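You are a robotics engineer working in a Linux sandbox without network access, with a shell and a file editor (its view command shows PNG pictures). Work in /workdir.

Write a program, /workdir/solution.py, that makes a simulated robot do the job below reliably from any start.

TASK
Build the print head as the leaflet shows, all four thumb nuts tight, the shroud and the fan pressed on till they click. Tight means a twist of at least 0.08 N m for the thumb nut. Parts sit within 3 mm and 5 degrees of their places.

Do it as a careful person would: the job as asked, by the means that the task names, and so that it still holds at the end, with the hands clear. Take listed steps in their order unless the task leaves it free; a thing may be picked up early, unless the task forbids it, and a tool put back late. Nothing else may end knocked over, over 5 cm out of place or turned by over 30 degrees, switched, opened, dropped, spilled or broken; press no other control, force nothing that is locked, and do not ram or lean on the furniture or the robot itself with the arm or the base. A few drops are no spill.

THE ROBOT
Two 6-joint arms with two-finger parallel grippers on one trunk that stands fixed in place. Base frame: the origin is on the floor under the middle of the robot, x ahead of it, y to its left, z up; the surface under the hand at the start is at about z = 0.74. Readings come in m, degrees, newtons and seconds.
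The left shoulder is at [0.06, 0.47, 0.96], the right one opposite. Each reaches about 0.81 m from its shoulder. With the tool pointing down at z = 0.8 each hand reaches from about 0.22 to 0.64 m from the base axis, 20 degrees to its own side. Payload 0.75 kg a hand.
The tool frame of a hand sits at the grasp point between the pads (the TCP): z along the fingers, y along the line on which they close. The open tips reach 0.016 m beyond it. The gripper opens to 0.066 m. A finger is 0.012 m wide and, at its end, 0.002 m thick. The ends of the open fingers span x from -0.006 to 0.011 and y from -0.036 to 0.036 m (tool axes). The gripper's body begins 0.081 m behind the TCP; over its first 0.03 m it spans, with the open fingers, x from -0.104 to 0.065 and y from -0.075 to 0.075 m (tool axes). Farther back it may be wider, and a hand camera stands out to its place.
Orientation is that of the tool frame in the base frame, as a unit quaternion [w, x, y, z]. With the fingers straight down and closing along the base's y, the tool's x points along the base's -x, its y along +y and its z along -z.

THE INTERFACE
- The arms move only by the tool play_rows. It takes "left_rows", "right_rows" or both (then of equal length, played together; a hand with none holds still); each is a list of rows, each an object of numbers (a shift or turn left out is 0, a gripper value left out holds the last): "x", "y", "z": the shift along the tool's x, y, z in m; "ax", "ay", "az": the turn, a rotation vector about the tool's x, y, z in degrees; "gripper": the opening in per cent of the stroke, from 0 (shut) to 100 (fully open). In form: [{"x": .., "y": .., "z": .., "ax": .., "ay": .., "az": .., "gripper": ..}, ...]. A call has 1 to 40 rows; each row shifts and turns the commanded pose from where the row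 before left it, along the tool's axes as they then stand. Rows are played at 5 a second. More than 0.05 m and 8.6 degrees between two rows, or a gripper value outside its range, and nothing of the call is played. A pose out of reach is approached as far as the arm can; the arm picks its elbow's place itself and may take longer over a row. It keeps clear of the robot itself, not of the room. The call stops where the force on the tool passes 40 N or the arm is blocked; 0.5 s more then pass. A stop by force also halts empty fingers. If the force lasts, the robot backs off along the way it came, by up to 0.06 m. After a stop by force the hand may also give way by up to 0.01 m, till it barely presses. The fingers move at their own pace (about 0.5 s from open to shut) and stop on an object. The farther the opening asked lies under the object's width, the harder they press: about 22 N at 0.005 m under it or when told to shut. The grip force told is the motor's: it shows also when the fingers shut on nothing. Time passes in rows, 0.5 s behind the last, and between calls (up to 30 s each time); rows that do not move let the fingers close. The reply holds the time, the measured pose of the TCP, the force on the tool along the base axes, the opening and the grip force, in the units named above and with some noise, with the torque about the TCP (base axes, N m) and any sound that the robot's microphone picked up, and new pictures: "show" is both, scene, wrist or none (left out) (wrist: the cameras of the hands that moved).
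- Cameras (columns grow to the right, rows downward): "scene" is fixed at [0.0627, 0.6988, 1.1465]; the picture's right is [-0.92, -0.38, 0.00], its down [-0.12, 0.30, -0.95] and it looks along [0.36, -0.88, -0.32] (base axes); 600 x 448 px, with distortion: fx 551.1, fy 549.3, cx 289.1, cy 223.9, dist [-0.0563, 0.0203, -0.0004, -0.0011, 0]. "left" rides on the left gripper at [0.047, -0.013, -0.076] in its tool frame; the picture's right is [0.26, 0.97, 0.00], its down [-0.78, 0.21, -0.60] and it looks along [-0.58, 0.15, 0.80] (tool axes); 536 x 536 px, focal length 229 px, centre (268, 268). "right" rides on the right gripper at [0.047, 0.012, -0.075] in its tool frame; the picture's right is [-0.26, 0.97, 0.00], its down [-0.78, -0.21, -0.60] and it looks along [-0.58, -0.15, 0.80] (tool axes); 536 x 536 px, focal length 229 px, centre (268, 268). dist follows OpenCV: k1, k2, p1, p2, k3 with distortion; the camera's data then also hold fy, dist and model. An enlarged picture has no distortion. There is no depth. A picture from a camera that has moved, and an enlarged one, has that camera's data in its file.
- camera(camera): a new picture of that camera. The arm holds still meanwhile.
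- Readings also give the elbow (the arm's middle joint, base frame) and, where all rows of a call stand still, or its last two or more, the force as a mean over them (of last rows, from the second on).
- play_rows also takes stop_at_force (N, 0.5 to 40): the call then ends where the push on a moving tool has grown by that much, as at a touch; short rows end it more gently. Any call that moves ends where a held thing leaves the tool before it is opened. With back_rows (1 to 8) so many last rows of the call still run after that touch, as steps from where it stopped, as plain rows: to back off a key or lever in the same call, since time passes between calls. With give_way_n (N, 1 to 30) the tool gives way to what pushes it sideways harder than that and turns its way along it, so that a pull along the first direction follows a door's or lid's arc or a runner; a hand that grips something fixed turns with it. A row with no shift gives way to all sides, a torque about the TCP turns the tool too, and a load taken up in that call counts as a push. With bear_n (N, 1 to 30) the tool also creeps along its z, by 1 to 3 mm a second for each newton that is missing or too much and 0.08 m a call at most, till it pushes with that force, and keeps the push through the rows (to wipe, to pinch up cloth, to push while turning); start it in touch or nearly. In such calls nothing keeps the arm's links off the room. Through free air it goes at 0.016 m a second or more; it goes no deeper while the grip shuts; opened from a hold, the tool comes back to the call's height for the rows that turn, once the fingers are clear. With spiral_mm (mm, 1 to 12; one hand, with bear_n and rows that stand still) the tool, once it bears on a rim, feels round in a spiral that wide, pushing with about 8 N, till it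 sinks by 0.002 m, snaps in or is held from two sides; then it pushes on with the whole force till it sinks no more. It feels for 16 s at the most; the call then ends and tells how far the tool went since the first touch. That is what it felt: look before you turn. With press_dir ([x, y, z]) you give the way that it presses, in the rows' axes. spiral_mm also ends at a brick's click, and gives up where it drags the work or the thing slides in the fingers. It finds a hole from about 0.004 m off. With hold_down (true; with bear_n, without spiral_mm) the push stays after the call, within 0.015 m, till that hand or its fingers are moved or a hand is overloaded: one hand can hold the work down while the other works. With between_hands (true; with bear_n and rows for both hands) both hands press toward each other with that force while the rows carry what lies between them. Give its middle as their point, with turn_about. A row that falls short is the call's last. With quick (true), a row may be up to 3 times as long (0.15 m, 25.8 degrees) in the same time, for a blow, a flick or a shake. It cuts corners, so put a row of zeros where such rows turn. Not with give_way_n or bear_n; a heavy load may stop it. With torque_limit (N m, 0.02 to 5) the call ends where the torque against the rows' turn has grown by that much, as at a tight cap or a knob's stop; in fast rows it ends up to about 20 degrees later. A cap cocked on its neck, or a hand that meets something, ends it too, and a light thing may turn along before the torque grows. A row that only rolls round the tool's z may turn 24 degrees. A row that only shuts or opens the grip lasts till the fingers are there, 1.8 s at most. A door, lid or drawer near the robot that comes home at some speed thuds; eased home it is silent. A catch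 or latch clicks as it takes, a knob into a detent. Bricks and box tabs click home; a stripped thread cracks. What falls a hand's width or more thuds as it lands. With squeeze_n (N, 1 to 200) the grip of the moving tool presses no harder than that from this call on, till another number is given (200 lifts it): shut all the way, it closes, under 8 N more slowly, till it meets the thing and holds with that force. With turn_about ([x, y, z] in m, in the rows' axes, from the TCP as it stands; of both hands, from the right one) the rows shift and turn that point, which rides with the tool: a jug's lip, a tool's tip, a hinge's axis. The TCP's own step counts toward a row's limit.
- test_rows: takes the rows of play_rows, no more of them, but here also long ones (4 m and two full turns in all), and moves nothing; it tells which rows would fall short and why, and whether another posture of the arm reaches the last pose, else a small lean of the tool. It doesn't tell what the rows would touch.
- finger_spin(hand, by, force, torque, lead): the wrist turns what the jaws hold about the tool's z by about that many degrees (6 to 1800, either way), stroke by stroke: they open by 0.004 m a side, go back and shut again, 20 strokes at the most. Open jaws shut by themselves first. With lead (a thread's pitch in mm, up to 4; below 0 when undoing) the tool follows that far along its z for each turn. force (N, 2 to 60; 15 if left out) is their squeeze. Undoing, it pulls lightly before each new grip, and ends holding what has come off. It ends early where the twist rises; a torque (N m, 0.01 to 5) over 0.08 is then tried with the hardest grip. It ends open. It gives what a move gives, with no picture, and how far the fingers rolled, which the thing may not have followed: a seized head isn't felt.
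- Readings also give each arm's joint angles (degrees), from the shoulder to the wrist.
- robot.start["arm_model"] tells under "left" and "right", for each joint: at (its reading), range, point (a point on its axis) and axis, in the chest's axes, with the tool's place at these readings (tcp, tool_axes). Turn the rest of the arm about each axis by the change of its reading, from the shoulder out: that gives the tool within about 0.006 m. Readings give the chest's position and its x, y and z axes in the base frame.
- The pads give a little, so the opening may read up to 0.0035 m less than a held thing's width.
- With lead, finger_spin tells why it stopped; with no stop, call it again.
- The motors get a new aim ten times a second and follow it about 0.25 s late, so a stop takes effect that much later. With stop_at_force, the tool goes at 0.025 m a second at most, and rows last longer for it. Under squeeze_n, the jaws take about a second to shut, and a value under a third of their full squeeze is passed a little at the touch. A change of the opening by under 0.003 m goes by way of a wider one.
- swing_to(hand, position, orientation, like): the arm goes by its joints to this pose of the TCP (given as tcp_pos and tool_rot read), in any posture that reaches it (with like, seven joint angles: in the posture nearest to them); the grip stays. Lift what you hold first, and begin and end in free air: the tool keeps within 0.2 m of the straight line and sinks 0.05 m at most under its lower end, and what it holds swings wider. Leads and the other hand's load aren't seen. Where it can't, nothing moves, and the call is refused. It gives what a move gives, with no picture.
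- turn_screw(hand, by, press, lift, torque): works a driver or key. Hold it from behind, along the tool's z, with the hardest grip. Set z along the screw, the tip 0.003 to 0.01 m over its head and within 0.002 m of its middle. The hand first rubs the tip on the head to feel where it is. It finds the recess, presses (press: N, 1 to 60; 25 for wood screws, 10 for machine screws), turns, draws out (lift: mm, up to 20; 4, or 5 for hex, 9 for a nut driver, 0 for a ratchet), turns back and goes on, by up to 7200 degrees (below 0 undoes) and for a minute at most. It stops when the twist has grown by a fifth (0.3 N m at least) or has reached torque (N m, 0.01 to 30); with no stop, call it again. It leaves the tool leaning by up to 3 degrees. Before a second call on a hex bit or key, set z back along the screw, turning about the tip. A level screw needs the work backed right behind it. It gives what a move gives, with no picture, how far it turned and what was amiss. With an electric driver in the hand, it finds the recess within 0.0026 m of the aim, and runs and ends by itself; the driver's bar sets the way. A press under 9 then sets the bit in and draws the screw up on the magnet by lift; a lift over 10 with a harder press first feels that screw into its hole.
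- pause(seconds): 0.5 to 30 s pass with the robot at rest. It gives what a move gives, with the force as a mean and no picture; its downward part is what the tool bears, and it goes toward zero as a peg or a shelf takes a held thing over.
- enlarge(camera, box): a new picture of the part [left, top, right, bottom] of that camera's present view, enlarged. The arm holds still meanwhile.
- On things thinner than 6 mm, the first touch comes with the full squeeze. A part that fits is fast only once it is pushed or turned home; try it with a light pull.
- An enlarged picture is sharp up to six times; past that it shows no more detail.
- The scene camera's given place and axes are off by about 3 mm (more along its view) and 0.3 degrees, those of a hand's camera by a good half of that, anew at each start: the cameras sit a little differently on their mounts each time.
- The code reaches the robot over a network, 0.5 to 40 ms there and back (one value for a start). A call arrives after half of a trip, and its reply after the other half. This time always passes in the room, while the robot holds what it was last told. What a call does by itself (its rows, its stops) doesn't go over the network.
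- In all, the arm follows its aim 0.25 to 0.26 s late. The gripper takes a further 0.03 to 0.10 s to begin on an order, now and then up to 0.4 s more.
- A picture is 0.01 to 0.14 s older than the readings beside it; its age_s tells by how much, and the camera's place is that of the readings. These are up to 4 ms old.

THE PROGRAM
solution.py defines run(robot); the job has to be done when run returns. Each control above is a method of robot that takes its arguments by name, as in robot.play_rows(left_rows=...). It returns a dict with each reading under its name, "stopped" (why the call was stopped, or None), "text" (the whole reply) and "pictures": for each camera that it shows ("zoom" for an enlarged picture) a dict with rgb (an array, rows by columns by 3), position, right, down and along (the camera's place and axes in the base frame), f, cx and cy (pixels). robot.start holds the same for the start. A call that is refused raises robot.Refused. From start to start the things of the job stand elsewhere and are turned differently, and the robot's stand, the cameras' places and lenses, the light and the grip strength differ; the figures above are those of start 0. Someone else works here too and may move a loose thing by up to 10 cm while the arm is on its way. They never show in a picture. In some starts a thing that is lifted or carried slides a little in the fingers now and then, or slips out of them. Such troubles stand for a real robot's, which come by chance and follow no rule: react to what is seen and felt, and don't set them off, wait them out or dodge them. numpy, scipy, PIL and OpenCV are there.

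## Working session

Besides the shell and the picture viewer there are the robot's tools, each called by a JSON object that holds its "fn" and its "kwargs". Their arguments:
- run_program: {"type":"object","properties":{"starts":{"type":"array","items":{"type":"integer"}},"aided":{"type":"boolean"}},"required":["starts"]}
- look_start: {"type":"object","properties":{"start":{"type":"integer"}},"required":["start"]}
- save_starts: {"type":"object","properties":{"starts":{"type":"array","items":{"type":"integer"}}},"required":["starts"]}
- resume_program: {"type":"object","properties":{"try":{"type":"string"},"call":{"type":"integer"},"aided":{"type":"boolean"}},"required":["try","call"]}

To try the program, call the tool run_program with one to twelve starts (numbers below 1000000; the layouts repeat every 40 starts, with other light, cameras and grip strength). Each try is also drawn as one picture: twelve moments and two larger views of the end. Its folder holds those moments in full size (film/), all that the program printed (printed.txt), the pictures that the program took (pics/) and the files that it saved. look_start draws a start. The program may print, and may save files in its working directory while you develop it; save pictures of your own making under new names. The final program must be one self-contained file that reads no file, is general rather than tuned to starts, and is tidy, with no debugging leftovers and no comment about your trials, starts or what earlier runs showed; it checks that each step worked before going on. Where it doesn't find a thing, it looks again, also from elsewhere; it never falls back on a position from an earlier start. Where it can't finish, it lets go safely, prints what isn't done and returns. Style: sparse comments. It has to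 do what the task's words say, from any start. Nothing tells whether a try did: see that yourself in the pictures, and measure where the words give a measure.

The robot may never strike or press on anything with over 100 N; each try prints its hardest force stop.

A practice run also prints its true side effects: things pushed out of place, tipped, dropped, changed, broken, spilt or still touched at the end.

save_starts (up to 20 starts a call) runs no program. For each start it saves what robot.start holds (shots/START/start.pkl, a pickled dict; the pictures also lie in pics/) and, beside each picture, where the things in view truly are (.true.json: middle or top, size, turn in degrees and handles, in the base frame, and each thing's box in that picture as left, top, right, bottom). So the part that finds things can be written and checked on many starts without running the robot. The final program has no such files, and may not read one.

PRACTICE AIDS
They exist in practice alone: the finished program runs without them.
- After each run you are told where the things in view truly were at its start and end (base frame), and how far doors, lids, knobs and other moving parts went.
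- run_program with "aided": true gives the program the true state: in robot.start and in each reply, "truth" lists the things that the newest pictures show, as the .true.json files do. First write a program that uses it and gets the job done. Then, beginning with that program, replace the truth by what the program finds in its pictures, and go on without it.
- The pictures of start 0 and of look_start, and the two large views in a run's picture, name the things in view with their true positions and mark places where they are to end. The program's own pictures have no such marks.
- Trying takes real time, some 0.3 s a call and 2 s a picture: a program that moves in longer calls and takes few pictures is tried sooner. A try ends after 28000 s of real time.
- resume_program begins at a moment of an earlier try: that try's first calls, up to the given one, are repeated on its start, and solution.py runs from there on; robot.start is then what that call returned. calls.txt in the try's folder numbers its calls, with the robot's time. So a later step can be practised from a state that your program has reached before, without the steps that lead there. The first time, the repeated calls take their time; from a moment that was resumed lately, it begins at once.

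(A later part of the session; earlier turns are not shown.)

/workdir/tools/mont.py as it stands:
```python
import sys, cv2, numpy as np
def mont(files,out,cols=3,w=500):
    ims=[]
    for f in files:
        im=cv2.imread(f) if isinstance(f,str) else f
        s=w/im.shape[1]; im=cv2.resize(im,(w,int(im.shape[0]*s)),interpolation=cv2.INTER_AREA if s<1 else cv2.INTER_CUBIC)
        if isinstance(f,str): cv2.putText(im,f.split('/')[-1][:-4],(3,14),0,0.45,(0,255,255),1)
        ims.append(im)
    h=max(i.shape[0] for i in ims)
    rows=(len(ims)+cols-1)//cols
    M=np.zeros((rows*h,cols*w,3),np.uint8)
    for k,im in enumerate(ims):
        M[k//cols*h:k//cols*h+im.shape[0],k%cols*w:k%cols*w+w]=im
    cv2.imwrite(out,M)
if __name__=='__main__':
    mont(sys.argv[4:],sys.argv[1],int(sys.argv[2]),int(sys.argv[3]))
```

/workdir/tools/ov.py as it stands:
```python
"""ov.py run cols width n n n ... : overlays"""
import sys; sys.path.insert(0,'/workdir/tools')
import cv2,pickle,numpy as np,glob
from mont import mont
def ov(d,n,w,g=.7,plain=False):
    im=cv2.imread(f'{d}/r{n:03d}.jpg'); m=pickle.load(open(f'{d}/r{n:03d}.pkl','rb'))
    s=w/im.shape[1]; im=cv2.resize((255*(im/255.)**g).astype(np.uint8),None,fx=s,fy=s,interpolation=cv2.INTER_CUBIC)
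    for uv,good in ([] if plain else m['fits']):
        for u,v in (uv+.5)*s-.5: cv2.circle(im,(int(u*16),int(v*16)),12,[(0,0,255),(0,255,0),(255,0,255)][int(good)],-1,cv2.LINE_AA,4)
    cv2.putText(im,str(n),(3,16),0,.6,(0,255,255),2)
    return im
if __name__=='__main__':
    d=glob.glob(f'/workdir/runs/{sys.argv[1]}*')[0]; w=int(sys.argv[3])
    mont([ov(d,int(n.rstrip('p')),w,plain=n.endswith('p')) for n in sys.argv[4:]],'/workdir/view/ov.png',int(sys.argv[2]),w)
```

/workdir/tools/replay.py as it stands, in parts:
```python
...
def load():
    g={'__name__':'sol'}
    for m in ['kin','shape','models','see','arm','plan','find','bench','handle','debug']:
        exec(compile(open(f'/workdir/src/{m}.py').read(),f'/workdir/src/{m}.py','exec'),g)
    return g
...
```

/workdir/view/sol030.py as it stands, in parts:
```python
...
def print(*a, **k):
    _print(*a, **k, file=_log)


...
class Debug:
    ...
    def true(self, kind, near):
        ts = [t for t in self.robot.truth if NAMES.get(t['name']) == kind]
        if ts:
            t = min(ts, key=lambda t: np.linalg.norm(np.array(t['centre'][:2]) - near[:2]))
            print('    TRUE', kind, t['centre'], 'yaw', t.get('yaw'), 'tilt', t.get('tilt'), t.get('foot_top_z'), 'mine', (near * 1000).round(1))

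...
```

```bash
cd /workdir; sed -n '1,/== pick plate/p' runs/030_start8/log.txt | grep -v settle | cut -c1-230 | grep -n -E 'round|site' | head -50
```

```text
42:   spot pic  [351. -77.] ['round']
43:   pic 19 (call 23, 4 s) round 0.69/106 c1.00 s0 +0/0
44:  found round [350.87 -75.03] 0 0.69 1.00
45:   spot pic  [314. -93.] ['round']
46:   pic 20 (call 24, 4 s) round 0.77/106 c1.00 s0 +0/0
47:  found round [313.76 -91.05] 0 0.77 1.00
51:   spot pic  [258. 266.] ['round']
52:   pic 22 (call 26, 4 s) round 0.31/106 c0.88 s0 +0/0
56:   spot pic  [172. 108.] ['round']
57:   pic 24 (call 28, 4 s) round 0.32/92 c1.00 s0 +0/0
58:   spot pic  [172. 120.] ['round']
59:   pic 25 (call 29, 4 s) round 0.30/96 c1.00 s0 +0/0
60:   spot pic  [271.   1.] ['round']
61:   pic 26 (call 30, 4 s) round 0.38/106 c0.12 s0 +0/0
62:   spot pic  [276.  88.] ['round']
63:   pic 27 (call 31, 4 s) round 0.30/106 c0.12 s0 +0/0
64:   spot pic  [195. 159.] ['round']
65:   pic 28 (call 32, 4 s) round 0.23/106 c1.00 s0 +0/0
66:   spot pic  [197.  95.] ['round']
67:   pic 29 (call 33, 4 s) round 0.35/106 c1.00 s0 +0/0
68:   spot pic  [714. 121.] ['round']
69:   pic 30 (call 34, 4 s) round 0.38/108 c0.88 s0 +0/0
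70:   spot pic  [716. 146.] ['round']
71:   pic 31 (call 35, 4 s) round 0.27/108 c1.00 s0 +0/0
72:   spot pic  [274.  34.] ['round']
73:   pic 32 (call 36, 4 s) round 0.26/106 c0.50 s0 +0/0
94:   spot pic  [504. 482.] ['round']
95:   pic 43 (call 48, 9 s) round 0.25/106 c0.75 s0 +0/0
96:   spot pic  [733. 278.] ['round']
97:   pic 44 (call 49, 9 s) round 0.33/108 c1.00 s0 +0/0
98:   spot pic  [659. 394.] ['round']
99:   pic 45 (call 50, 9 s) round 0.17/108 c0.38 s0 +0/0
100:   spot pic  [780. 299.] ['round']
101:   pic 46 (call 51, 9 s) round 0.54/108 c0.75 s0 +0/0
102:  found round [786.58 300.27] 0 0.54 0.75
103:   spot pic  [758. 393.] ['round']
104:   pic 47 (call 52, 9 s) round 0.18/108 c0.75 s0 +0/0
105:   spot pic  [524. 530.] ['round']
106:   pic 48 (call 53, 9 s) round 0.36/97 c0.00 s0 +0/0
107:   spot pic  [719. 114.] ['round']
108:   pic 49 (call 54, 9 s) round 0.25/108 c1.00 s0 +0/0
109:   spot pic  [721. 186.] ['round']
110:   pic 50 (call 55, 9 s) round 0.25/108 c1.00 s0 +0/0
111:   spot pic  [761. 267.] ['round']
112:   pic 51 (call 56, 9 s) round 0.54/108 c0.88 s0 +0/0
113:  found round [769.36 264.38] -0 0.54 0.88
114:   spot pic  [729. 250.] ['round']
115:   pic 52 (call 57, 9 s) round 0.29/108 c1.00 s0 +0/0
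159:   pic 74 (call 92, 49 s) wheel 0.83/102 s2 [-2.0, 1.8, -1.8]; nut 0.88/67 s1 [0.2, -0.4, -0.6]; nut 0.81/69 s0 [0.3, -0.3, -0.5]; nut 0.83/26 s0 [0.1, 0.0, -0.1]; round 0.63/106 s0 [0.3, -0.3, 0.8] +0/0
160:== site [ 0.34 -0.05] ['round']
```

```bash
cd /workdir; python3 tools/ov.py 030_start8 4 400 19 20 46 51 74 75 77 80; grep -E 'pic (7[0-9]|8[0-2]) ' runs/030_start8/log.txt | cut -c1-250; python3 - <<'EOF'
import pickle,numpy as np
for n in (19,74,75,80):
    m=pickle.load(open('/workdir/runs/030_start8/r%03d.pkl'%n,'rb'))
    print(n,[(t['centre']) for t in m['truth'] if 'round' in t['name']])
EOF
```

```text
   pic 70 (call 84, 33 s) nut 0.92/70 c1.00 s0 +0/0
   pic 71 (call 86, 35 s) plate 0.81/18 s0 [0.8, 0.5, 0.7]; shroud 0.66/253 s1 [1.2, 1.8, -1.8]; fan 0.75/194 s1 [-0.6, 0.5, -0.7]; wheel 0.84/102 s1 [0.1, 0.4, -4.0]; wheel 0.69/102 s1 [3.7, -0.4, -4.2] +4/4
   pic 72 (call 88, 37 s) plate 0.65/224 s1 [0.7, -1.8, -0.5]; shroud 0.72/123 s1 [-0.6, -0.0, -0.4]; fan 0.62/44 s2 [-0.7, -0.2, 0.3]; wheel 0.72/102 s0 [1.3, 0.0, -1.2]; nut 0.84/69 s1 [0.5, -0.3, -1.6] +4/4
   pic 73 (call 90, 42 s) plate 0.74/22 s1 [0.8, 0.9, 1.2]; mount 0.72/400 s3 [-2.3, -0.5, -1.1]; shroud 0.67/249 s3 [0.7, -0.1, -2.1]; hotend 0.48/240 s0 [-0.4, -0.2, 0.2]; fan 0.77/205 s2 [0.5, 0.6, -2.0] +4/4
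   pic 74 (call 92, 49 s) wheel 0.83/102 s2 [-2.0, 1.8, -1.8]; nut 0.88/67 s1 [0.2, -0.4, -0.6]; nut 0.81/69 s0 [0.3, -0.3, -0.5]; nut 0.83/26 s0 [0.1, 0.0, -0.1]; round 0.63/106 s0 [0.3, -0.3, 0.8] +0/0
   pic 75 (call 95, 60 s) plate 0.74/202 s5 [3.5, -0.5, 0.5]; mount 0.73/400 s8 [-2.5, 0.0, -0.9]; fan 0.70/180 s2 [0.1, 0.0, -0.9]; wheel 0.60/90 s1 [0.4, 0.5, 0.1]; wheel 0.73/102 s1 [-0.2, 0.1, -0.9] +4/4
   pic 76 (call 97, 62 s) plate 0.65/191 s2 [1.1, -0.6, 0.5]; mount 0.65/400 s8 [-1.5, 0.8, -0.9]; fan 0.69/164 s0 [0.3, 0.1, -0.3]; wheel 0.63/89 s2 [-0.2, -0.5, 0.6]; !wheel 0.41/19 s0 [-0.1, 0.1, -0.1] +2/2
   pic 77 (call 104, 69 s) plate 0.62/120 s1 [-0.3, 0.4, 1.4]; shroud 0.61/186 s2 [1.0, 0.2, -0.7]; wheel 0.91/25 s0 [0.4, 0.2, -0.3]; hex 0.50/93 s1 [-0.8, -1.0, 0.6] +0/0
   pic 78 (call 105, 69 s)  +0/0
   pic 79 (call 109, 74 s) plate 0.54/202 s0 [0.0, -0.1, -0.1]; shroud 0.62/213 s1 [0.7, 0.5, -0.6]; wheel 0.82/66 s0 [0.3, -0.0, -0.5]; !hex 0.44/93 s0 [1.6, 0.8, -0.5]; round 0.60/106 s0 [-0.3, -0.0, -0.1] +0/0
   pic 80 (call 112, 81 s) plate 0.74/234 s2 [0.8, 1.3, 0.1]; mount 0.81/158 s2 [-0.8, 0.2, 0.2]; hex 0.66/17 s1 [0.9, -0.0, 0.1] +0/0
   pic 81 (call 116, 85 s) plate 0.71/214 s2 [0.1, 0.5, -0.1]; mount 0.81/81 s1 [-0.3, -0.1, -0.0] +0/0
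   pic 82 (call 121, 91 s)  +0/0
19 [[0.326, -0.092, 0.744], [0.362, -0.075, 0.744]]
74 [[0.326, -0.092, 0.744], [0.362, -0.075, 0.744]]
75 [[0.326, -0.092, 0.744], [0.362, -0.075, 0.744]]
80 [[0.337, -0.16, 0.744], [0.362, -0.075, 0.744]]
```

View /workdir/view/ov.png

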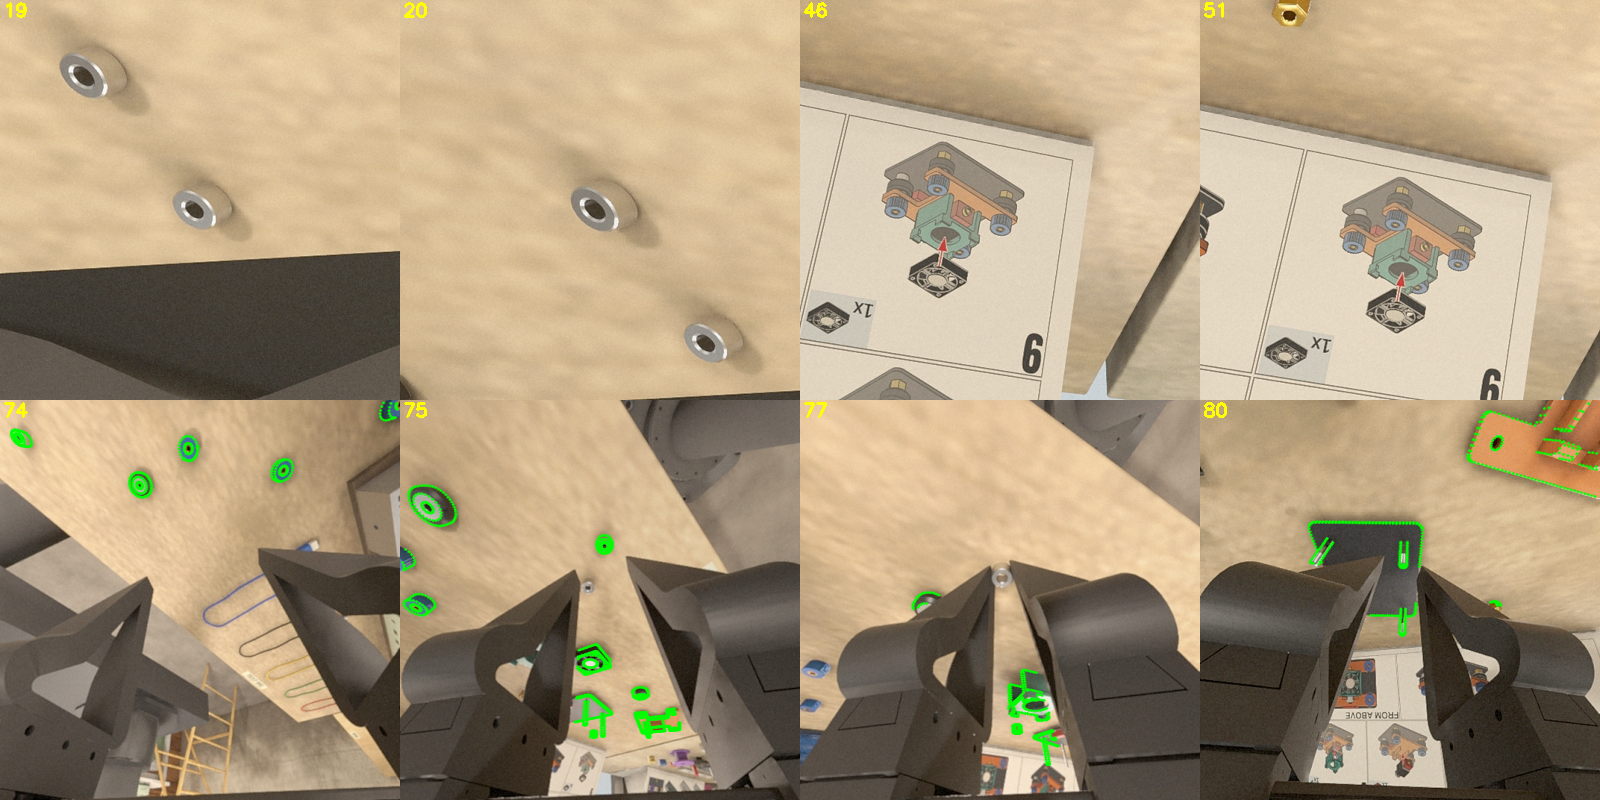

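```bash
cd /workdir; cat tools/det.py; python3 - <<'EOF'
import json,glob,numpy as np
P=[]
for d in glob.glob('/workdir/shots/*'):
    S={}
    for f in glob.glob(d+'/pics/*.true.json'):
        for t in json.load(open(f))['things']:
            S[(t['name'],tuple(t.get('centre') or t.get('top')))]=1
    P+=list(S)
import collections
by=collections.defaultdict(list)
for n,c in P: by[n].append(c)
for n,c in by.items():
    c=np.array(c); print(n,len(c),c.min(0)[:2],c.max(0)[:2], 'far %.3f'%np.minimum(np.hypot(c[:,0]-.06,c[:,1]-.47),np.hypot(c[:,0]-.06,c[:,1]+.47)).max())
EOF
grep -H -E 'Trying again' runs/030_start*/log.txt | sort | uniq -c
```

```text
import sys; sys.path.insert(0,'/workdir/tools')
from replay import *
g=load(); globals().update({k:v for k,v in g.items() if k not in('print','__name__')})
def dv(view,arm):
    g['print']('    pic','; '.join(dbg.notes)); dbg.fits,dbg.notes=[],[]
dbg.view=dv
maps=[]
for n in [int(a) for a in sys.argv[1:]] or STARTS:
    r=Replay(n); b=Bench(r); dbg.robot=r; t0=time.time(); left=[]
    g['print']('=== start',n)
    for arm in b.arms:
        views=[]
        for k in range(5):
            r.at(arm,k); g['print']('--',arm.side,k)
            if not k:
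                arm.picture(); r.fingers(g,arm)
            view=b.scan(arm); left.append(len(b.missing()))
            views.append((view,arm.q))
        for view,q in views:
            view.T=arm.pose(q)@arm.eye; b.table.see(view,arm.blockers(arm.pose(q),.002))
    for p in b.lying(): b.table.cover(outline(p,p.T))
    errs=[]
    for t in r.truth:
        kind=NAMES.get(t['name'])
        if kind:
            c=[p for p in b.lying() if p.kind==kind]
            if not c: errs.append((kind,999,0)); continue
            p=min(c,key=lambda p:np.linalg.norm(p.T[:2,3]-t['centre'][:2]))
            per=PERIOD[kind]
            errs.append((kind,round(np.linalg.norm(p.T[:2,3]-t['centre'][:2])*1000),round((np.degrees(heading(p.T))-t['yaw']+per/2)%per-per/2)))
    print(n,'missing',left,b.missing(),len(b.parts),'zooms',r.zooms,'%.0f s'%(time.time()-t0),'median',np.median([e[1] for e in errs]),[e for e in errs if e[1]>np.median([e[1] for e in errs])+4 or abs(e[2])>4])
    b.table.margin(np.zeros((1,3)))
    im=np.dstack([(b.table.depth>0)*200,(b.table.votes>0)*200,b.table.covered*255]).astype(np.uint8)
    maps.append(cv2.resize(im[::-1,::-1],None,fx=.7,fy=.7,interpolation=cv2.INTER_AREA))
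    open(f'/workdir/view/bench{n}.pkl','wb').write((setattr(b.arms[0],'robot',None),setattr(b.arms[1],'robot',None),dumps(b))[2])
while len(maps)%5: maps.append(maps[0]*0)
cv2.imwrite('/workdir/view/a.png',np.vstack([np.hstack(maps[i:i+5]) for i in range(0,len(maps),5)]))
carriage plate 20 [ 0.405 -0.232] [0.591 0.367] far 0.703
round spacer 39 [ 0.244 -0.193] [0.63  0.318] far 0.673
carriage wheel 80 [ 0.194 -0.407] [0.668 0.381] far 0.706
hex spacer 40 [ 0.226 -0.128] [0.665 0.402] far 0.704
hot end mount 20 [0.415 0.011] [0.605 0.329] far 0.621
hot end 20 [ 0.276 -0.171] [0.605 0.366] far 0.702
thumb nut 80 [ 0.247 -0.446] [0.651 0.182] far 0.721
fan shroud 20 [ 0.307 -0.399] [0.619 0.118] far 0.648
hot end fan 1 [ 0.502 -0.171] [ 0.502 -0.171] far 0.534
      1 runs/030_start0/log.txt:Trying again: the plate is not where it was.
     10 runs/030_start19/log.txt:Trying again: there is no round within reach.
     10 runs/030_start2/log.txt:Trying again: the fingers missed the wheel.
      1 runs/030_start2/log.txt:Trying again: the round is not where it was.
      1 runs/030_start3/log.txt:Trying again: the plate is not where it was.
     10 runs/030_start5/log.txt:Trying again: the nut would not start.
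     10 runs/030_start7/log.txt:Trying again: the fingers missed the hex.
      9 runs/030_start8/log.txt:Trying again: the plate is not where it was.
      1 runs/030_start9/log.txt:Trying again: the wheel is not where it was.
```

```bash
cd /workdir; for s in 0 1 3 5 9 16; do echo START $s; awk '/== pick nut/{n=1} /== pick hotend/{n=0} n' runs/030_start$s/log.txt | grep -E '^    off|pull' | cut -c1-110 | head -12; done; grep -h rests runs/030_start{1,9,16,5,0}/log.txt | cut -c1-100 | paste - - | column -t | cut -c1-200
```

```text
START 0
    off [-0.68 -0.07  4.71 -0.22 -0.16  2.65] press 9.3 [ 5.5 10.7 12.8]
    off [-0.41 -0.41  3.68 -0.58  0.86 36.82] press 6.1 [1.6 2.7 9. ]
    off [-0.89 -0.3   4.73  0.01 -0.31 -0.36] press 6.2 [-0.4 -1.4  8.9]
    off [-0.36 -1.76  4.13 -0.35 -0.17 32.44] press 2.3 [-0.3  0.2  5.1]
    pull [0.1849269867280564, 0.17849887323972646]
START 1
    off [ 0.12 -0.26  5.24  0.97 -0.77  1.27] press 8.2 [ 1.5  2.5 11.3]
    off [-0.09 -0.5   4.14  1.23  0.24 34.97] press 3.1 [-0.7 -0.7  5.9]
    off [-0.46 -0.6   4.99  0.33 -0.02  0.1 ] press 9.5 [ 1.8  8.1 12.8]
    off [-0.47 -0.89  3.91  0.26 -0.1  33.74] press 4.6 [-0.5 -0.2  7.4]
    off [-0.3  -0.32  5.7   0.51 -0.27 -0.23] press 7.5 [-0.4 -0.2 10.4]
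    off [-0.49 -0.77  4.21  0.12  0.56 32.58] press 4.1 [0.8 0.  7.1]
    off [-0.91 -0.79  4.21 -0.1   0.37 -0.64] press 4.8 [1.  0.5 7.7]
    off [-0.38 -1.04  3.65  0.04 -0.39 32.7 ] press 3.4 [ 0.3 -0.2  6.2]
START 3
    off [-0.88 -0.89  4.79  0.14  0.47 -1.22] press 5.1 [-3.7 -6.   7.4]
    off [-0.43 -1.56  3.4   0.24 -0.66 33.02] press 3.1 [-1.8 -3.2  5.7]
    pull [0.6571673735604457, 0.6692417673078294]
START 5
    off [-0.87 -0.13  4.93 -0.2   0.26  0.67] press 8.1 [ 3.5  9.5 11.4]
    off [-0.37 -0.64  3.82 -0.14  0.2  33.01] press 9.2 [ 4.2 10.6 12.6]
    off [-0.81 -0.5   4.65 -0.18  0.25 -0.89] press 6.4 [1.6 1.9 9.4]
    off [-0.79 -0.79  3.56 -0.1  -0.08 34.53] press 4.5 [0.2 0.3 7.4]
    off [-0.54 -0.17  4.81 -0.06  0.1  -0.1 ] press 7.5 [ 2.9  8.7 10.8]
    off [-0.27 -0.21  4.08  1.15 -0.34 32.68] press 2.6 [-2.9 -7.9  4.8]
    off [ 0.73 -0.47 12.79 -0.34 -0.19  0.11] press -1.9 [ 1.4 -4.1  1.3]
    off [ 0.62 -0.35 12.65 -0.26 -0.18  0.02] press -2.1 [ 1.2 -3.1  1.1]
    pull [0.7155902240985051, 0.6889109720940986]
    off [ 0.17 -0.5  11.83 -0.57 -0.11  0.01] press -2.3 [-0.5  3.2  0.3]
    off [ 0.03 -1.28 11.87 -0.81 -0.1  -0.86] press -1.2 [0.  1.9 1.5]
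    pull [0.7036487325330337, 0.7049633061136289]
START 9
    off [-0.66 -0.8  34.6  -0.5  -0.24 -0.01] press 7.0 [-1.61  0.59  9.69]
    off [ 0.46 -0.05 27.36  0.15  0.03  0.02] press 0.2 [-7.54 11.69  2.27]
    off [-0.29  0.31  0.62 -0.02  0.22  0.54] press 2.5 [-2.3   3.15  5.21]
    off [ 0.42  0.71 25.72  0.03 -0.08  0.3 ] press -0.2 [ 2.25 -3.53  2.76]
    off [ 0.08 -0.22  2.25 -0.17 -0.1  -1.06] press 0.2 [-3.88  7.85  2.9 ]
    off [ 0.    0.55 27.02 -0.01 -0.08 -0.15] press 0.3 [ 1.4  -1.    3.18]
    off [ 0.88  0.21  0.5  -0.03  0.63 -0.96] press 0.5 [-7.16  9.37  3.23]
    off [ 0.4  -1.42 32.14 -0.12  0.03  0.02] press 7.6 [ 1.79 -2.74 10.6 ]
    off [-1.07  0.6  26.86  0.28  0.26  0.52] press 0.3 [-0.46  0.86  3.01]
    off [-1.07 -0.56 -1.5   0.53  0.12  0.56] press 1.5 [-2.98  4.27  4.32]
    off [-0.45  0.06 18.2  -0.02  0.09 -0.02] press -0.1 [ -9.93 -13.25   1.76]
    off [-0.04 -0.23 -0.    0.11  0.14 -0.3 ] press 1.2 [2.56 3.14 4.02]
START 16
    off [-0.21  0.59  4.63 -0.76 -0.15 -0.05] press 10.2 [ 4.9 -6.2 13.5]
    off [-0.38  0.49  4.26 -0.08 -0.41 33.32] press 2.0 [-5.8  8.   4.1]
    off [-0.15 -0.43  4.88  0.26 -0.03 -0.32] press 8.1 [ 5.4 10.9 11.7]
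    off [ 0.04 -1.29  4.43  0.76 -0.62 32.54] press 1.8 [-2.6 -4.6  4.2]
    off [-0.24  0.43  4.62 -0.07 -0.08  1.02] press 7.6 [ 5.9 -8.2 11. ]
    off [-0.44  0.42  3.98  0.06 -0.36 34.1 ] press 2.6 [-5.3  7.5  4.8]
    off [-0.1   0.    4.95 -0.14 -0.11 -0.22] press 7.9 [-2.2  0.3 10.6]
    off [-0.57  0.09  3.98 -0.52 -0.68 35.05] press 2.7 [ 0.  -0.6  5.6]bash: column: command not found
```

```bash
cd /workdir; for s in 1 9 16 5 0 3 2 7; do echo "START $s"; grep -A1 -h 'rests' runs/030_start$s/log.txt | grep -v -E '^--|pic' | head -0; awk '/rests/{r=$0} /TRUE/&&r{print $2, r; r=""}' runs/030_start$s/log.txt | cut -c1-90; done | awk '{printf "%s\n",$0}' | sed 's/  */ /g' | paste - - ; grep -B12 -A8 'HEARD' runs/030_start1/log.txt | grep -v settle | cut -c1-170
```

```text
START 1	round rests 0.77/88 c1.00 [ 0.15 0.25 1.18 0.59 -0.28 0.04]
round rests 0.79/89 c1.00 [ 0.37 0.25 0.97 0.5 -0.68 -0.05]	hex rests 0.61/83 c1.00 [ 0.01 0.12 1.19 0.5 -0.91 1.34]
hex rests 0.67/63 c1.00 [ 0.29 0.21 -1.38 -0.01 0.03 -0.09]	wheel rests 0.81/96 c1.00 [ 0.01 0.03 0.1 0.78 -0.26 0.05]
wheel rests 0.79/94 c1.00 [ 0. -0.01 0.14 -0.35 -0.24 0.03]	wheel rests 0.78/96 c1.00 [ 0.03 0.07 -0.09 0.06 0.42 -0.01]
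wheel rests 0.68/96 c1.00 [ 0.08 -0.07 -0.08 -0.05 0.25 0.04]	mount rests 0.80/341 c1.00 [ 0.25 0.3 0.52 0.24 -0.17 -0.1 ]
hotend rests 0.61/226 c0.94 [ 0.37 -0.12 0.68 1.09 -0.08 -0.03]	shroud rests 0.79/198 c1.00 [-0.04 -0.01 -0.05 -0.16 -0.12 -0.35]
plate rests 0.81/158 c0.95 [ 0.02 0. 0.25 -0.21 -0.05 0.06]	START 9
round rests 0.68/89 c0.86 [-0.23 0.21 0.49 0.23 0.26 -0.01]	round rests 0.72/88 c0.86 [ 0.05 -0.06 0.82 0.27 -0.07 0.01]
hex rests 0.64/83 c1.00 [0.03 0.24 0.16 0.16 0.34 0.77]	hex rests 0.65/83 c1.00 [-0. 0.04 0.17 -0.19 0.43 0.14]
wheel rests 0.79/96 c1.00 [-0.1 -0.13 -0.12 0.04 0.57 -0.08]	wheel rests 0.83/92 c0.93 [-0.08 -0.01 0.02 -0.28 -0.04 -0.05]
wheel rests 0.70/95 c1.00 [-0.08 0.09 -0.01 0.07 0.48 0.19]	wheel rests 0.73/94 c1.00 [ 0.03 -0.14 0.06 -0.55 0.15 -0. ]
mount rests 0.80/377 c0.91 [-0.01 -0.36 0.46 -0.54 0.18 0. ]	hotend rests 0.44/208 c0.89 [ 0.3 -0.91 -1.4 -0.1 0.48 0.11]
shroud rests 0.80/190 c1.00 [-0.05 -0.12 0.01 -0.29 0.03 0.09]	plate rests 0.84/143 c0.81 [-0.05 0.04 0.08 0.16 0.07 0.12]
START 16	round rests 0.73/88 c1.00 [-0.19 -0.07 0.92 -0.31 0.09 0.04]
round rests 0.74/88 c1.00 [ 0.08 -0.11 0.76 0.32 0.16 -0.05]	hex rests 0.75/68 c1.00 [-0.24 0.19 -0.92 0.58 -0.01 -0.13]
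hex rests 0.76/83 c1.00 [-0.26 0. 0.44 -0.36 1.1 -0.61]	wheel rests 0.73/96 c1.00 [ 0.12 -0.09 0.09 -0.54 -0.2 0.01]
wheel rests 0.82/96 c1.00 [ 0.08 -0.05 -0.05 0.5 -0.17 -0.02]	wheel rests 0.91/95 c1.00 [-0. -0.07 -0.15 0.2 -0.6 -0.15]
wheel rests 0.80/91 c0.93 [-0.09 0.05 -0.03 -0.31 -0.15 0.02]	mount rests 0.86/390 c1.00 [ 0.02 -0.14 0.07 -0.1 0.06 -0.02]
START 5	round rests 0.71/88 c1.00 [-0.15 -0.28 0.73 -0.01 0.17 0.02]
round rests 0.72/88 c1.00 [-0.1 0.33 0.54 0.34 0.24 0.02]	hex rests 0.75/69 c1.00 [-0.16 0.09 -0.4 0.06 0.63 -1.02]
hex rests 0.75/83 c1.00 [-0.42 -0.2 -0.07 -0.62 1.25 -0.82]	wheel rests 0.80/96 c1.00 [ 0.05 -0.04 -0.09 -0.32 0.24 -0.08]
wheel rests 0.82/96 c1.00 [ 0.03 -0. -0.08 0.44 -0.16 0. ]	wheel rests 0.81/96 c1.00 [ 0.03 0.02 -0.07 -0.31 -0.24 -0.02]
wheel rests 0.75/96 c1.00 [-0.07 0.09 -0.27 -0.1 -0.6 0.08]	mount rests 0.87/397 c1.00 [ 0.07 -0.09 -0.09 -0.21 0.26 -0.01]
START 0	round rests 0.74/87 c1.00 [-0.16 -0.14 0.71 -0.31 0.27 0. ]
round rests 0.80/86 c1.00 [0.02 0.18 0.19 0.32 0.21 0.09]	hex rests 0.71/69 c1.00 [-0.2 0.28 -1.05 -0.2 0.54 0.25]
hex rests 0.71/83 c1.00 [ 0.17 -0.23 0.14 0.28 0.96 0.11]	wheel rests 0.84/96 c0.93 [-0. -0.02 0.03 -0.52 -0.11 -0.09]
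wheel rests 0.80/96 c1.00 [ 0. 0.01 -0.07 0.56 -0. -0.18]	wheel rests 0.84/96 c0.94 [ 0.06 -0.01 -0.03 -0.58 -0.19 0.13]
wheel rests 0.90/96 c0.94 [-0.06 -0.06 -0.23 -0.15 -0.72 -0.03]	mount rests 0.83/400 c1.00 [-0.01 -0.12 -0.04 -0.24 0.38 -0.06]
START 3	round rests 0.72/87 c1.00 [-0.28 0.08 0.72 0.07 0.27 0.1 ]
round rests 0.74/89 c1.00 [ 0.14 0.23 0.75 0.25 -0.28 0.04]	hex rests 0.63/83 c1.00 [-0.18 0.03 0.72 0.4 -0.02 -0. ]
hex rests 0.72/68 c1.00 [-0.33 0.07 -1.15 0.77 -1.05 -1.08]	wheel rests 0.80/94 c1.00 [ 0.01 -0.06 0.14 -0.11 0.28 0.03]
wheel rests 0.82/94 c0.94 [-0.05 -0.08 -0.14 0.2 -0.29 0.05]	wheel rests 0.76/95 c1.00 [-0.04 0.09 0.07 -0.05 0.38 0.05]
wheel rests 0.88/94 c1.00 [ 0.13 0.16 0.2 0.54 -0.41 -0.03]	mount rests 0.79/384 c1.00 [ 0. -0.11 0.09 -0.14 0.05 0.04]
START 2	round rests 0.86/87 c1.00 [ 0.17 -0.04 0.4 -0.2 -0.7 0.02]
round rests 0.75/88 c1.00 [-0.37 -0.44 1.04 -0.29 -0.01 -0.02]	hex rests 0.74/64 c1.00 [ 0.1 -0.42 -1.22 -0.33 0.44 2.34]
hex rests 0.65/83 c1.00 [ 0.02 0.16 0.76 1.3 -0.46 0.25]	wheel rests 0.81/94 c0.94 [-0.03 -0.02 0.01 0.34 -0.7 0.11]
START 7	round rests 0.71/87 c0.86 [-0.12 0.17 0.43 0.16 0.13 0.04]
round rests 0.77/89 c1.00 [ 0.02 0.32 0.55 0.24 0.1 -0.01]	hex rests 0.75/75 c1.00 [-0.02 0.31 -0.31 0.17 0.42 0.35]
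   pic 276 (call 941, 1108 s) plate 0.74/371 s1 [-0.2, 0.1, 0.1] +0/0
    off [-0.15 -0.71  4.57 -0.13  0.05  0.16] press 0.1 [-0.17  0.16  2.99]
   pic 277 (call 945, 1111 s) plate 0.76/382 s1 [-0.3, -0.1, 0.2] +0/0
    grip 0.77/207 s0 [ 3.81 -0.04 35.23] moved [ 0.    0.01  0.03 -0.04  0.03 -0.  ] w 0.0449
   pic 278 (call 946, 1111 s) plate 0.53/89 s3 [0.1, 0.2, 0.1] +0/0
    off [ 0.19  0.61  0.75  0.44  0.04 -0.11] press 1.1 [0.55 2.37 4.18]
  HEARD 952 snap
    bear 10 press 10.5 [ 1.9  5.3 14. ]
    CLICKED True
   pic 279 (call 958, 1124 s) plate 0.73/400 s0 [0.2, -0.3, -0.3] +0/0
    rests 0.79/198 c1.00 [-0.04 -0.01 -0.05 -0.16 -0.12 -0.35]
   pic 280 (call 959, 1124 s) plate 0.71/400 s2 [0.1, -0.0, -0.4] +0/0
    TRUE shroud [0.245, -0.018, 0.789] yaw -155.0 tilt 0 [0.773, 0.804] mine [245.2 -18.3 773.3]
    TRUE plate [0.245, -0.019, 0.76] yaw 26.0 tilt 0 [0.74, 0.78] mine [245.2 -18.3 740. ]
== pick fan [289.93  98.5 ] left tilt 0 0 width 0.04 clock 1124
--
    closed 0.0386 [ 0.28 -0.44 -1.16 -0.51 -0.47 -0.03]
   pic 283 (call 971, 1142 s) plate 0.58/400 s1 [0.2, 0.5, -0.4] +0/0
    grip 0.81/196 s1 [ 2.94 -0.04 19.47] moved [-0.03 -0.09 -0.68 -0.04 -0.05 -0.27] w 0.0386
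   pic 284 (call 972, 1142 s) plate 0.63/125 s3 [-0.2, 0.1, -0.3] +0/0
   pic 285 (call 975, 1144 s) plate 0.60/400 s0 [0.1, -0.0, 0.1] +0/0
  HEARD 979 snap, pop
    off [ 1.02 -0.58  0.58 -0.02  0.04  0.37] press 9.7 [ 1.02 -3.84 12.91]
   pic 286 (call 980, 1150 s) plate 0.62/400 s1 [1.0, -0.4, 0.2] +0/0
    grip 0.77/195 s0 [ 3.05 -0.06 19.29] moved [ 0.11 -0.02 -0.19 -0.02  0.27  0.04] w 0.0386
   pic 287 (call 981, 1150 s) plate 0.71/129 s2 [0.1, -0.1, 0.5] +0/0
    off [-0.07  0.02  0.29  0.19  0.16 -0.04] press 9.7 [ 1.02 -3.84 12.91]
    bear 10 press 11.5 [ 1.1 -3.7 14.8]
```

```bash
cd /workdir; for s in 1 9; do echo START $s; awk '/== pick hotend/{n=1} n' runs/030_start$s/log.txt | grep -v -E 'settle|pic |grip ' | cut -c1-150 | tail -32; done; sed -n '975,990p' runs/030_start1/calls.txt | cut -c1-200; grep -h HEARD runs/0[12]*/log.txt runs/030*/log.txt | awk '{$2="";print}' | sort | uniq -c
```

```text
START 1
    off [-0.06 -0.99  2.74 -0.15  0.15 -0.12] press -0.3 [-0.43  0.    2.48]
    off [ 0.33  0.02  0.27  0.31 -0.18 -0.11] press 1.8 [0.54 2.27 4.8 ]
    rests 0.61/226 c0.94 [ 0.37 -0.12  0.68  1.09 -0.08 -0.03]
    TRUE hotend [0.245, -0.016, 0.784] yaw 26.0 tilt 0 [0.773, 0.795] mine [243.8 -15.8 773.3]
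    TRUE plate [0.245, -0.019, 0.76] yaw 26.0 tilt 0 [0.74, 0.78] mine [245.1 -18.4 740. ]
== pick shroud [595.93 111.28] left tilt 20 0 width 0.046 clock 1064
    TRUE shroud [0.597, 0.105, 0.759] yaw -151.0 tilt 0 [0.743, 0.774] mine [594.9 111.2 740. ]
    closed 0.0449 [-1.14  0.09 -6.04  0.13 -0.12  0.2 ]
    down [ 312.5 -110. ] [-1.38 -0.04 -0.31 -0.1   0.61 -0.06] press 2.1
    TRUE shroud [0.313, -0.112, 0.755] yaw -151.0 tilt 0 [0.74, 0.771] mine [ 314.1 -110.3  740. ]
== pick shroud [ 314.13 -110.25] right tilt 0 0 width 0.046 clock 1090
    TRUE shroud [0.313, -0.112, 0.755] yaw -151.0 tilt 0 [0.74, 0.771] mine [ 314.  -111.1  740. ]
    closed 0.0449 [-0.   -0.05 -0.37 -0.07  0.1  -0.13]
    off [-0.15 -0.71  4.57 -0.13  0.05  0.16] press 0.1 [-0.17  0.16  2.99]
    off [ 0.19  0.61  0.75  0.44  0.04 -0.11] press 1.1 [0.55 2.37 4.18]
  HEARD 952 snap
    bear 10 press 10.5 [ 1.9  5.3 14. ]
    CLICKED True
    rests 0.79/198 c1.00 [-0.04 -0.01 -0.05 -0.16 -0.12 -0.35]
    TRUE shroud [0.245, -0.018, 0.789] yaw -155.0 tilt 0 [0.773, 0.804] mine [245.2 -18.3 773.3]
    TRUE plate [0.245, -0.019, 0.76] yaw 26.0 tilt 0 [0.74, 0.78] mine [245.2 -18.3 740. ]
== pick fan [289.93  98.5 ] left tilt 0 0 width 0.04 clock 1124
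    closed 0.0386 [ 0.28 -0.44 -1.16 -0.51 -0.47 -0.03]
  HEARD 979 snap, pop
    off [ 1.02 -0.58  0.58 -0.02  0.04  0.37] press 9.7 [ 1.02 -3.84 12.91]
    off [-0.07  0.02  0.29  0.19  0.16 -0.04] press 9.7 [ 1.02 -3.84 12.91]
    bear 10 press 11.5 [ 1.1 -3.7 14.8]
    CLICKED True
    rests 0.81/158 c0.95 [ 0.02  0.    0.25 -0.21 -0.05  0.06]
    TRUE plate [0.245, -0.019, 0.76] yaw 26.0 tilt 0 [0.74, 0.78] mine [245.9 -18.5 740. ]
The print head is built.
END clock 1166 calls 994 real 2989
START 9
    down [ 325. -110.] [-1.49 -0.12 -0.01 -0.17  0.79  0.22] press 0.1
    TRUE hotend [0.323, -0.109, 0.751] yaw 20.0 tilt 0 [0.74, 0.762] mine [ 326.3 -108.2  740. ]
== pick hotend [ 326.26 -108.2 ] right tilt 0 0 width 0.022 clock 954
    TRUE hotend [0.323, -0.109, 0.751] yaw 20.0 tilt 0 [0.74, 0.762] mine [ 326.5 -108.3  740. ]
    closed 0.0211 [ 0.39 -1.33  0.92  0.06 -0.1   0.06]
    off [ 0.43 -1.43  6.83 -0.39  0.13 -0.03] press 5.9 [-1.52 -3.26  8.34]
    off [ 0.45 -0.16  3.1  -0.64 -0.24  0.03] press 5.6 [1.78 2.23 8.57]
    rests 0.44/208 c0.89 [ 0.3  -0.91 -1.4  -0.1   0.48  0.11]
    TRUE hotend [0.349, -0.006, 0.788] yaw 172.0 tilt 15 [0.768, 0.807] mine [351.9  -4.9 773.3]
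    TRUE plate [0.349, -0.002, 0.76] yaw 172.0 tilt 0 [0.74, 0.78] mine [352.3  -1.9 740. ]
== pick shroud [ 518.96 -251.86] right tilt 0 0 width 0.046 clock 984
    TRUE shroud [0.513, -0.253, 0.755] yaw -23.0 tilt 0 [0.74, 0.771] mine [ 518.9 -251.8  740. ]
    closed 0.0449 [-0.11 -0.26 -0.27 -0.16  0.16  0.02]
    off [-0.33 -0.77  1.56  0.06  0.21 -0.09] press 0.3 [1.78 3.87 3.42]
    off [ 0.1   0.31  0.93 -2.67  0.3   0.17] press 1.4 [-4.93 -8.75  3.25]
  HEARD 890 snap
    bear 10 press 11.5 [-0.2  0.5 14.3]
    CLICKED True
    rests 0.80/190 c1.00 [-0.05 -0.12  0.01 -0.29  0.03  0.09]
    TRUE shroud [0.349, -0.004, 0.789] yaw -7.0 tilt 0 [0.773, 0.804] mine [351.8  -3.3 773.3]
    TRUE plate [0.349, -0.004, 0.76] yaw 173.0 tilt 0 [0.74, 0.78] mine [351.8  -3.3 740. ]
== pick fan [ 445.1 -110.8] right tilt 0 0 width 0.04 clock 1018
    closed 0.0389 [-0.43  0.33  0.92 -0.05  0.03  0.01]
  HEARD 912 snap
    off [-0.14  0.34  0.06  0.07  0.    0.22] press 2.6 [-2.98 -6.25  4.67]
    off [-0.11 -0.06  0.08  0.06 -0.02  0.18] press 2.6 [-2.98 -6.25  4.67]
    bear 10 press 11.5 [ 4.3  8.1 15.3]
    CLICKED True
    rests 0.84/143 c0.81 [-0.05  0.04  0.08  0.16  0.07  0.12]
    TRUE plate [0.349, -0.003, 0.76] yaw 172.0 tilt 0 [0.74, 0.78] mine [351.8  -2.9 740. ]
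The print head is built.
END clock 1059 calls 932 real 2486
975 1144.6 s camera
976 1145.7 s play_rows
977 1146.9 s play_rows
978 1148.0 s play_rows
979 1149.7 s play_rows
980 1149.7 s camera
981 1149.8 s enlarge
982 1151.2 s play_rows
983 1152.7 s play_rows
984 1154.0 s play_rows
985 1155.2 s play_rows
986 1156.7 s play_rows
987 1157.4 s play_rows
988 1158.1 s play_rows
989 1158.8 s play_rows
990 1160.4 s play_rows
      3 HEARD  snap
      1 HEARD  snap, pop
```

```bash
cd /workdir; python3 - <<'EOF'
import re,glob,numpy as np
for f in sorted(glob.glob('runs/030_start*/log.txt')):
    kind=None;n=0
    for l in open(f):
        if l.startswith('== pick'): kind=l.split()[2]; n+=1; head=l.strip()
        m=re.match(r'\s+grip ([\d.]+)/(\d+) s(\d+) \[(.*?)\] moved \[(.*?)\]',l)
        if m:
            mv=np.array(m.group(5).split(),float)
            if np.abs(mv[:3]).max()>2 or np.abs(mv[3:]).max()>4 or float(m.group(1))<.55: print(f[5:16],n,head[8:60],l.strip()[:150])
    print(f,n,'picks')
EOF
for s in 2 9; do grep -m1 -B7 -A12 'not where' runs/030_start$s/log.txt | grep -v -E 'settle|spot' | cut -c1-190; done
```

```text
030_start0/ 7 hex [ 313.15 -208.97] right tilt 0 0 width 0.012 clo grip 0.53/62 s1 [ 2.97 -0.16 18.18] moved [-0.03 -0.03 -0.03  0.2  -1.88 -0.38] w 0.0112
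runs/030_start0/log.txt 15 picks
030_start1/ 3 round [377.39 169.26] left tilt 0 0 width 0.012 cloc grip 0.54/98 s0 [ 3.81 -0.11 16.02] moved [ 0.13 -0.07 -0.36  0.1  -0.21 -0.02] w 0.0109
030_start1/ 4 round [410.04 110.24] left tilt 0 0 width 0.012 cloc grip 0.54/92 s0 [ 4.45 -0.19 17.16] moved [ 0.17 -0.07 -0.38  0.07  0.02 -0.03] w 0.0105
030_start1/ 21 shroud [595.93 111.28] left tilt 20 0 width 0.046 cl grip 0.70/209 s11 [12.96  0.05 37.34] moved [-1.6  -0.02 -3.11 -0.15  0.26  0.1 ] w 0.0449
runs/030_start1/log.txt 23 picks
runs/030_start16/log.txt 17 picks
runs/030_start19/log.txt 2 picks
030_start2/ 3 plate [571.18  21.59] left tilt 20 0 width 0.005 clo grip 0.49/177 s1 [-17.15  40.01  41.5 ] moved [ 1.17  0.01  0.66 -0.13  1.95  0.1 ] w 0.0039
030_start2/ 4 round [ 270.5  -193.07] right tilt 0 0 width 0.012 c grip 0.54/93 s0 [ 4.19 -0.06 15.49] moved [ 0.18  0.05 -0.3  -0.06  0.16  0.03] w 0.0109
030_start2/ 8 hex [ 290.56 -127.49] right tilt 20 0 width 0.012 cl grip 0.48/71 s1 [ 5.84 -0.45 19.82] moved [-0.16 -0.05  0.3  -0.09 -0.05  0.7 ] w 0.0112
runs/030_start2/log.txt 19 picks
runs/030_start3/log.txt 12 picks
030_start5/ 18 nut [299.56 263.64] left tilt 0 0 width 0.0193999999 grip 0.83/57 s5 [ 0.48  0.39 22.11] moved [-0.1   0.04  2.29  0.12  0.28 -0.05] w 0.0181
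030_start5/ 23 nut [299.78 264.4 ] left tilt 0 0 width 0.0193999999 grip 0.84/55 s8 [ 1.2   0.39 24.56] moved [ 0.04  0.01  2.86  0.04 -0.15  0.01] w 0.0181
runs/030_start5/log.txt 26 picks
runs/030_start7/log.txt 16 picks
runs/030_start8/log.txt 11 picks
030_start9/ 6 hex [529.13 148.84] left tilt 0 0 width 0.012 clock  grip 0.48/68 s0 [ 1.39  0.4  18.42] moved [ 0.07  0.06  0.02 -0.29  0.28  0.33] w 0.0112
030_start9/ 18 hotend [606.1  147.56] left tilt 20 0 width 0.022 cl grip 0.48/190 s2 [ 5.75  0.26 28.66] moved [-1.03  0.25  0.83 -0.11 -1.53  0.34] w 0.0211
030_start9/ 19 hotend [ 326.26 -108.2 ] right tilt 0 0 width 0.022  grip 0.46/207 s1 [ 0.1  -0.26 28.34] moved [ 0.76 -0.15  0.22 -0.11  1.07  0.24] w 0.0211
runs/030_start9/log.txt 21 picks
    rests 0.86/87 c1.00 [ 0.17 -0.04  0.4  -0.2  -0.7   0.02]
   pic 154 (call 227, 152 s) plate 0.66/151 s4 [-0.1, 0.1, 0.5] +0/0
    TRUE round [0.267, 0.055, 0.75] yaw -105.0 tilt 0 [0.746, 0.755] mine [265.4  55.5 746. ]
    TRUE plate [0.313, 0.074, 0.76] yaw 60.0 tilt 0 [0.74, 0.78] mine [310.9  76.2 740. ]
== pick round [500.73 -90.37] right tilt 20 0 width 0.012 clock 152
   pic 155 (call 229, 158 s) mount 0.81/291 s3 [0.0, -1.8, 0.6]; wheel 0.82/94 s1 [0.8, 0.6, -1.0]; !round 0.06/106 s0 [0.0, 0.6, 0.0] +0/0
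   pic 156 (call 230, 158 s) !round 0.04/106 s2 [1.5, 3.9, 0.0] +0/0
Trying again: the round is not where it was.
   pic 157 (call 233, 162 s) plate 0.85/74 s0 [0.3, -0.1, -0.4]; mount 0.71/400 s1 [0.4, 0.4, 0.3]; hotend 0.86/28 s1 [-0.5, -0.0, 0.4]; fan 0.73/206 s2 [-0.9, 0.0, -0.3]; wheel 0.78/102 s0 
   pic 158 (call 234, 162 s) round 0.72/106 c1.00 s0 +0/0
  found round [ 471.1  -159.42] 0 0.72 1.00
  gather ['round']
   pic 159 (call 236, 165 s) mount 0.82/253 s0 [0.3, -0.4, -0.0]; fan 0.83/205 s0 [0.0, 0.2, -0.4]; wheel 0.78/100 s0 [1.2, -0.5, -0.8]; wheel 0.74/27 s0 [-0.1, 0.1, 0.0]; nut 0.89/70 s1 [-0
== pick round [ 471.03 -159.39] right tilt 20 0 width 0.012 clock 165
   pic 160 (call 238, 167 s) mount 0.86/117 s0 [-0.2, -0.1, 0.1]; fan 0.82/218 s0 [-0.0, 0.0, 0.5]; wheel 0.71/71 s1 [0.6, -0.0, 0.2]; wheel 0.84/49 s0 [0.3, -0.1, -0.1]; nut 0.84/69 s2 [-0.
   pic 161 (call 240, 169 s) mount 0.96/24 s0 [0.1, -0.0, -0.1]; fan 0.84/211 s0 [-0.1, -0.1, 0.3]; wheel 0.72/59 s0 [0.5, -0.0, -0.1]; nut 0.83/61 s2 [-0.3, 0.2, 0.2]; round 0.66/106 s0 [-0
    rests 0.70/95 c1.00 [-0.08  0.09 -0.01  0.07  0.48  0.19]
   pic 169 (call 361, 336 s) plate 0.65/137 s3 [-0.1, 0.3, -0.1] +0/0
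    TRUE wheel [0.38, 0.035, 0.76] yaw 137.0 tilt 0 [0.755, 0.765] mine [382.3  35.9 755.3]
    TRUE plate [0.346, -0.001, 0.76] yaw -170.0 tilt 0 [0.74, 0.78] mine [348.1  -0.6 740. ]
== pick wheel [626.12 -82.74] right tilt 30 0 width 0.024 clock 336
   pic 170 (call 364, 343 s) !wheel 0.08/102 s1 [0.3, 0.9, 0.3] +0/0
   pic 171 (call 365, 343 s) !wheel 0.03/102 s0 [0.1, 0.1, 0.1] +0/0
Trying again: the wheel is not where it was.
   pic 172 (call 368, 347 s) hotend 0.58/88 s0 [0.2, 0.0, -0.4] +0/0
   pic 173 (call 369, 347 s) wheel 0.86/102 c1.00 s0 +0/0
  found wheel [ 601.67 -175.78] -0 0.86 1.00
== pick wheel [ 601.67 -175.78] right tilt 10 0 width 0.024 clock 347
   pic 174 (call 371, 349 s) wheel 0.84/102 s0 [-0.2, 0.3, 0.0]; nut 0.88/33 s1 [-0.8, -0.2, -0.0] +0/0
   pic 175 (call 373, 351 s) wheel 0.84/102 s0 [-0.2, -0.1, 0.1]; nut 0.85/27 s0 [-0.2, -0.1, 0.2] +0/0
    TRUE wheel [0.596, -0.178, 0.745] yaw 165.0 tilt 1 [0.74, 0.751] mine [ 602.1 -175.3  740. ]
    closed 0.0231 [ 0.23 -0.18  0.2   0.03  0.15  0.07]
```

```bash
cd /workdir; ls runs/030_start9 | grep state | tail -4; ls runs/030_start1 | grep state | tail -3; awk '/== pick hotend/{n++} n>=2' runs/030_start9/log.txt | head -36 | cut -c1-200
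```

```text
state_0720_nut.pkl
state_0822_hotend.pkl
state_0862_shroud.pkl
state_0895_fan.pkl
state_0870_hotend.pkl
state_0909_shroud.pkl
state_0959_fan.pkl
== pick hotend [ 326.26 -108.2 ] right tilt 0 0 width 0.022 clock 954
   pic 273 (call 841, 962 s) plate 0.68/232 s2 [0.1, 0.2, 1.4]; hotend 0.50/214 s0 [0.2, -0.2, -0.2]; fan 0.90/83 s0 [-0.0, 0.1, -0.3] +0/0
    settle [  1.49   2.97 -26.69   0.52  -0.06   0.53]
    settle [-0.08 -0.45  0.09 -0.06 -0.19  0.08]
   pic 274 (call 843, 964 s) plate 0.68/191 s2 [-0.3, -0.0, -0.4]; hotend 0.53/233 s1 [0.1, 0.4, 0.1] +0/0
    settle [ 0.06 -1.2   0.76  0.14  0.05  0.08]
    TRUE hotend [0.323, -0.109, 0.751] yaw 20.0 tilt 0 [0.74, 0.762] mine [ 326.5 -108.3  740. ]
    closed 0.0211 [ 0.39 -1.33  0.92  0.06 -0.1   0.06]
   pic 275 (call 848, 973 s) plate 0.75/400 s1 [0.3, -0.1, 0.6]; fan 0.88/133 s0 [-0.1, 0.1, -0.3] +0/0
    grip 0.60/212 s3 [-0.66 -0.11 28.12] moved [-0.78 -0.14  1.04  0.07 -2.79 -0.42] w 0.0211
   pic 276 (call 849, 973 s) plate 0.69/187 s3 [-0.3, -0.1, 0.5] +0/0
    settle [ 1.94  2.2  -4.84 -2.08  0.43 -0.6 ]
    settle [ 0.46  1.2   2.19  0.25 -0.24 -0.11]
    settle [-0.27 -1.67  0.49 -0.4   0.12 -0.1 ]
    settle [ 0.61 -0.5  -0.59 -0.06 -0.03  0.25]
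   pic 277 (call 853, 976 s) plate 0.74/400 s0 [0.2, 0.0, -0.2]; fan 0.88/130 s1 [0.0, 0.2, -0.3] +0/0
    settle [ 0.68 -0.43 -1.31 -0.03 -0.06  0.26]
    settle [-0.36  0.12 -2.08 -0.03 -0.07  0.43]
    off [ 0.43 -1.43  6.83 -0.39  0.13 -0.03] press 5.9 [-1.52 -3.26  8.34]
   pic 278 (call 857, 981 s) plate 0.75/400 s0 [0.5, 0.3, 0.2]; fan 0.89/97 s1 [-0.0, -0.4, -0.0] +0/0
    grip 0.46/207 s1 [ 0.1  -0.26 28.34] moved [ 0.76 -0.15  0.22 -0.11  1.07  0.24] w 0.0211
   pic 279 (call 858, 981 s) plate 0.64/161 s2 [0.3, 0.1, -0.1] +0/0
    off [ 0.45 -0.16  3.1  -0.64 -0.24  0.03] press 5.6 [1.78 2.23 8.57]
   pic 280 (call 861, 984 s) plate 0.62/400 s0 [-0.0, 0.2, 0.0]; fan 0.89/213 s0 [0.1, 0.2, -0.1] +0/0
    rests 0.44/208 c0.89 [ 0.3  -0.91 -1.4  -0.1   0.48  0.11]
   pic 281 (call 862, 984 s) plate 0.59/400 s2 [-0.0, -0.1, -0.2] +0/0
    TRUE hotend [0.349, -0.006, 0.788] yaw 172.0 tilt 15 [0.768, 0.807] mine [351.9  -4.9 773.3]
    TRUE plate [0.349, -0.002, 0.76] yaw 172.0 tilt 0 [0.74, 0.78] mine [352.3  -1.9 740. ]
== pick shroud [ 518.96 -251.86] right tilt 0 0 width 0.046 clock 984
   pic 282 (call 864, 987 s) shroud 0.80/212 s0 [-0.1, 0.1, -0.2] +0/0
    settle [ -0.23  -1.06 -26.02  -0.61  -0.56  -0.17]
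    settle [ 0.87 -0.84 -0.31 -0.19 -0.39 -0.09]
   pic 283 (call 866, 988 s) shroud 0.79/210 s0 [0.1, -0.1, 0.1] +0/0
    settle [-0.15 -0.45 -0.58 -0.23  0.09 -0.11]
    TRUE shroud [0.513, -0.253, 0.755] yaw -23.0 tilt 0 [0.74, 0.771] mine [ 518.9 -251.8  740. ]
    closed 0.0449 [-0.11 -0.26 -0.27 -0.16  0.16  0.02]
```

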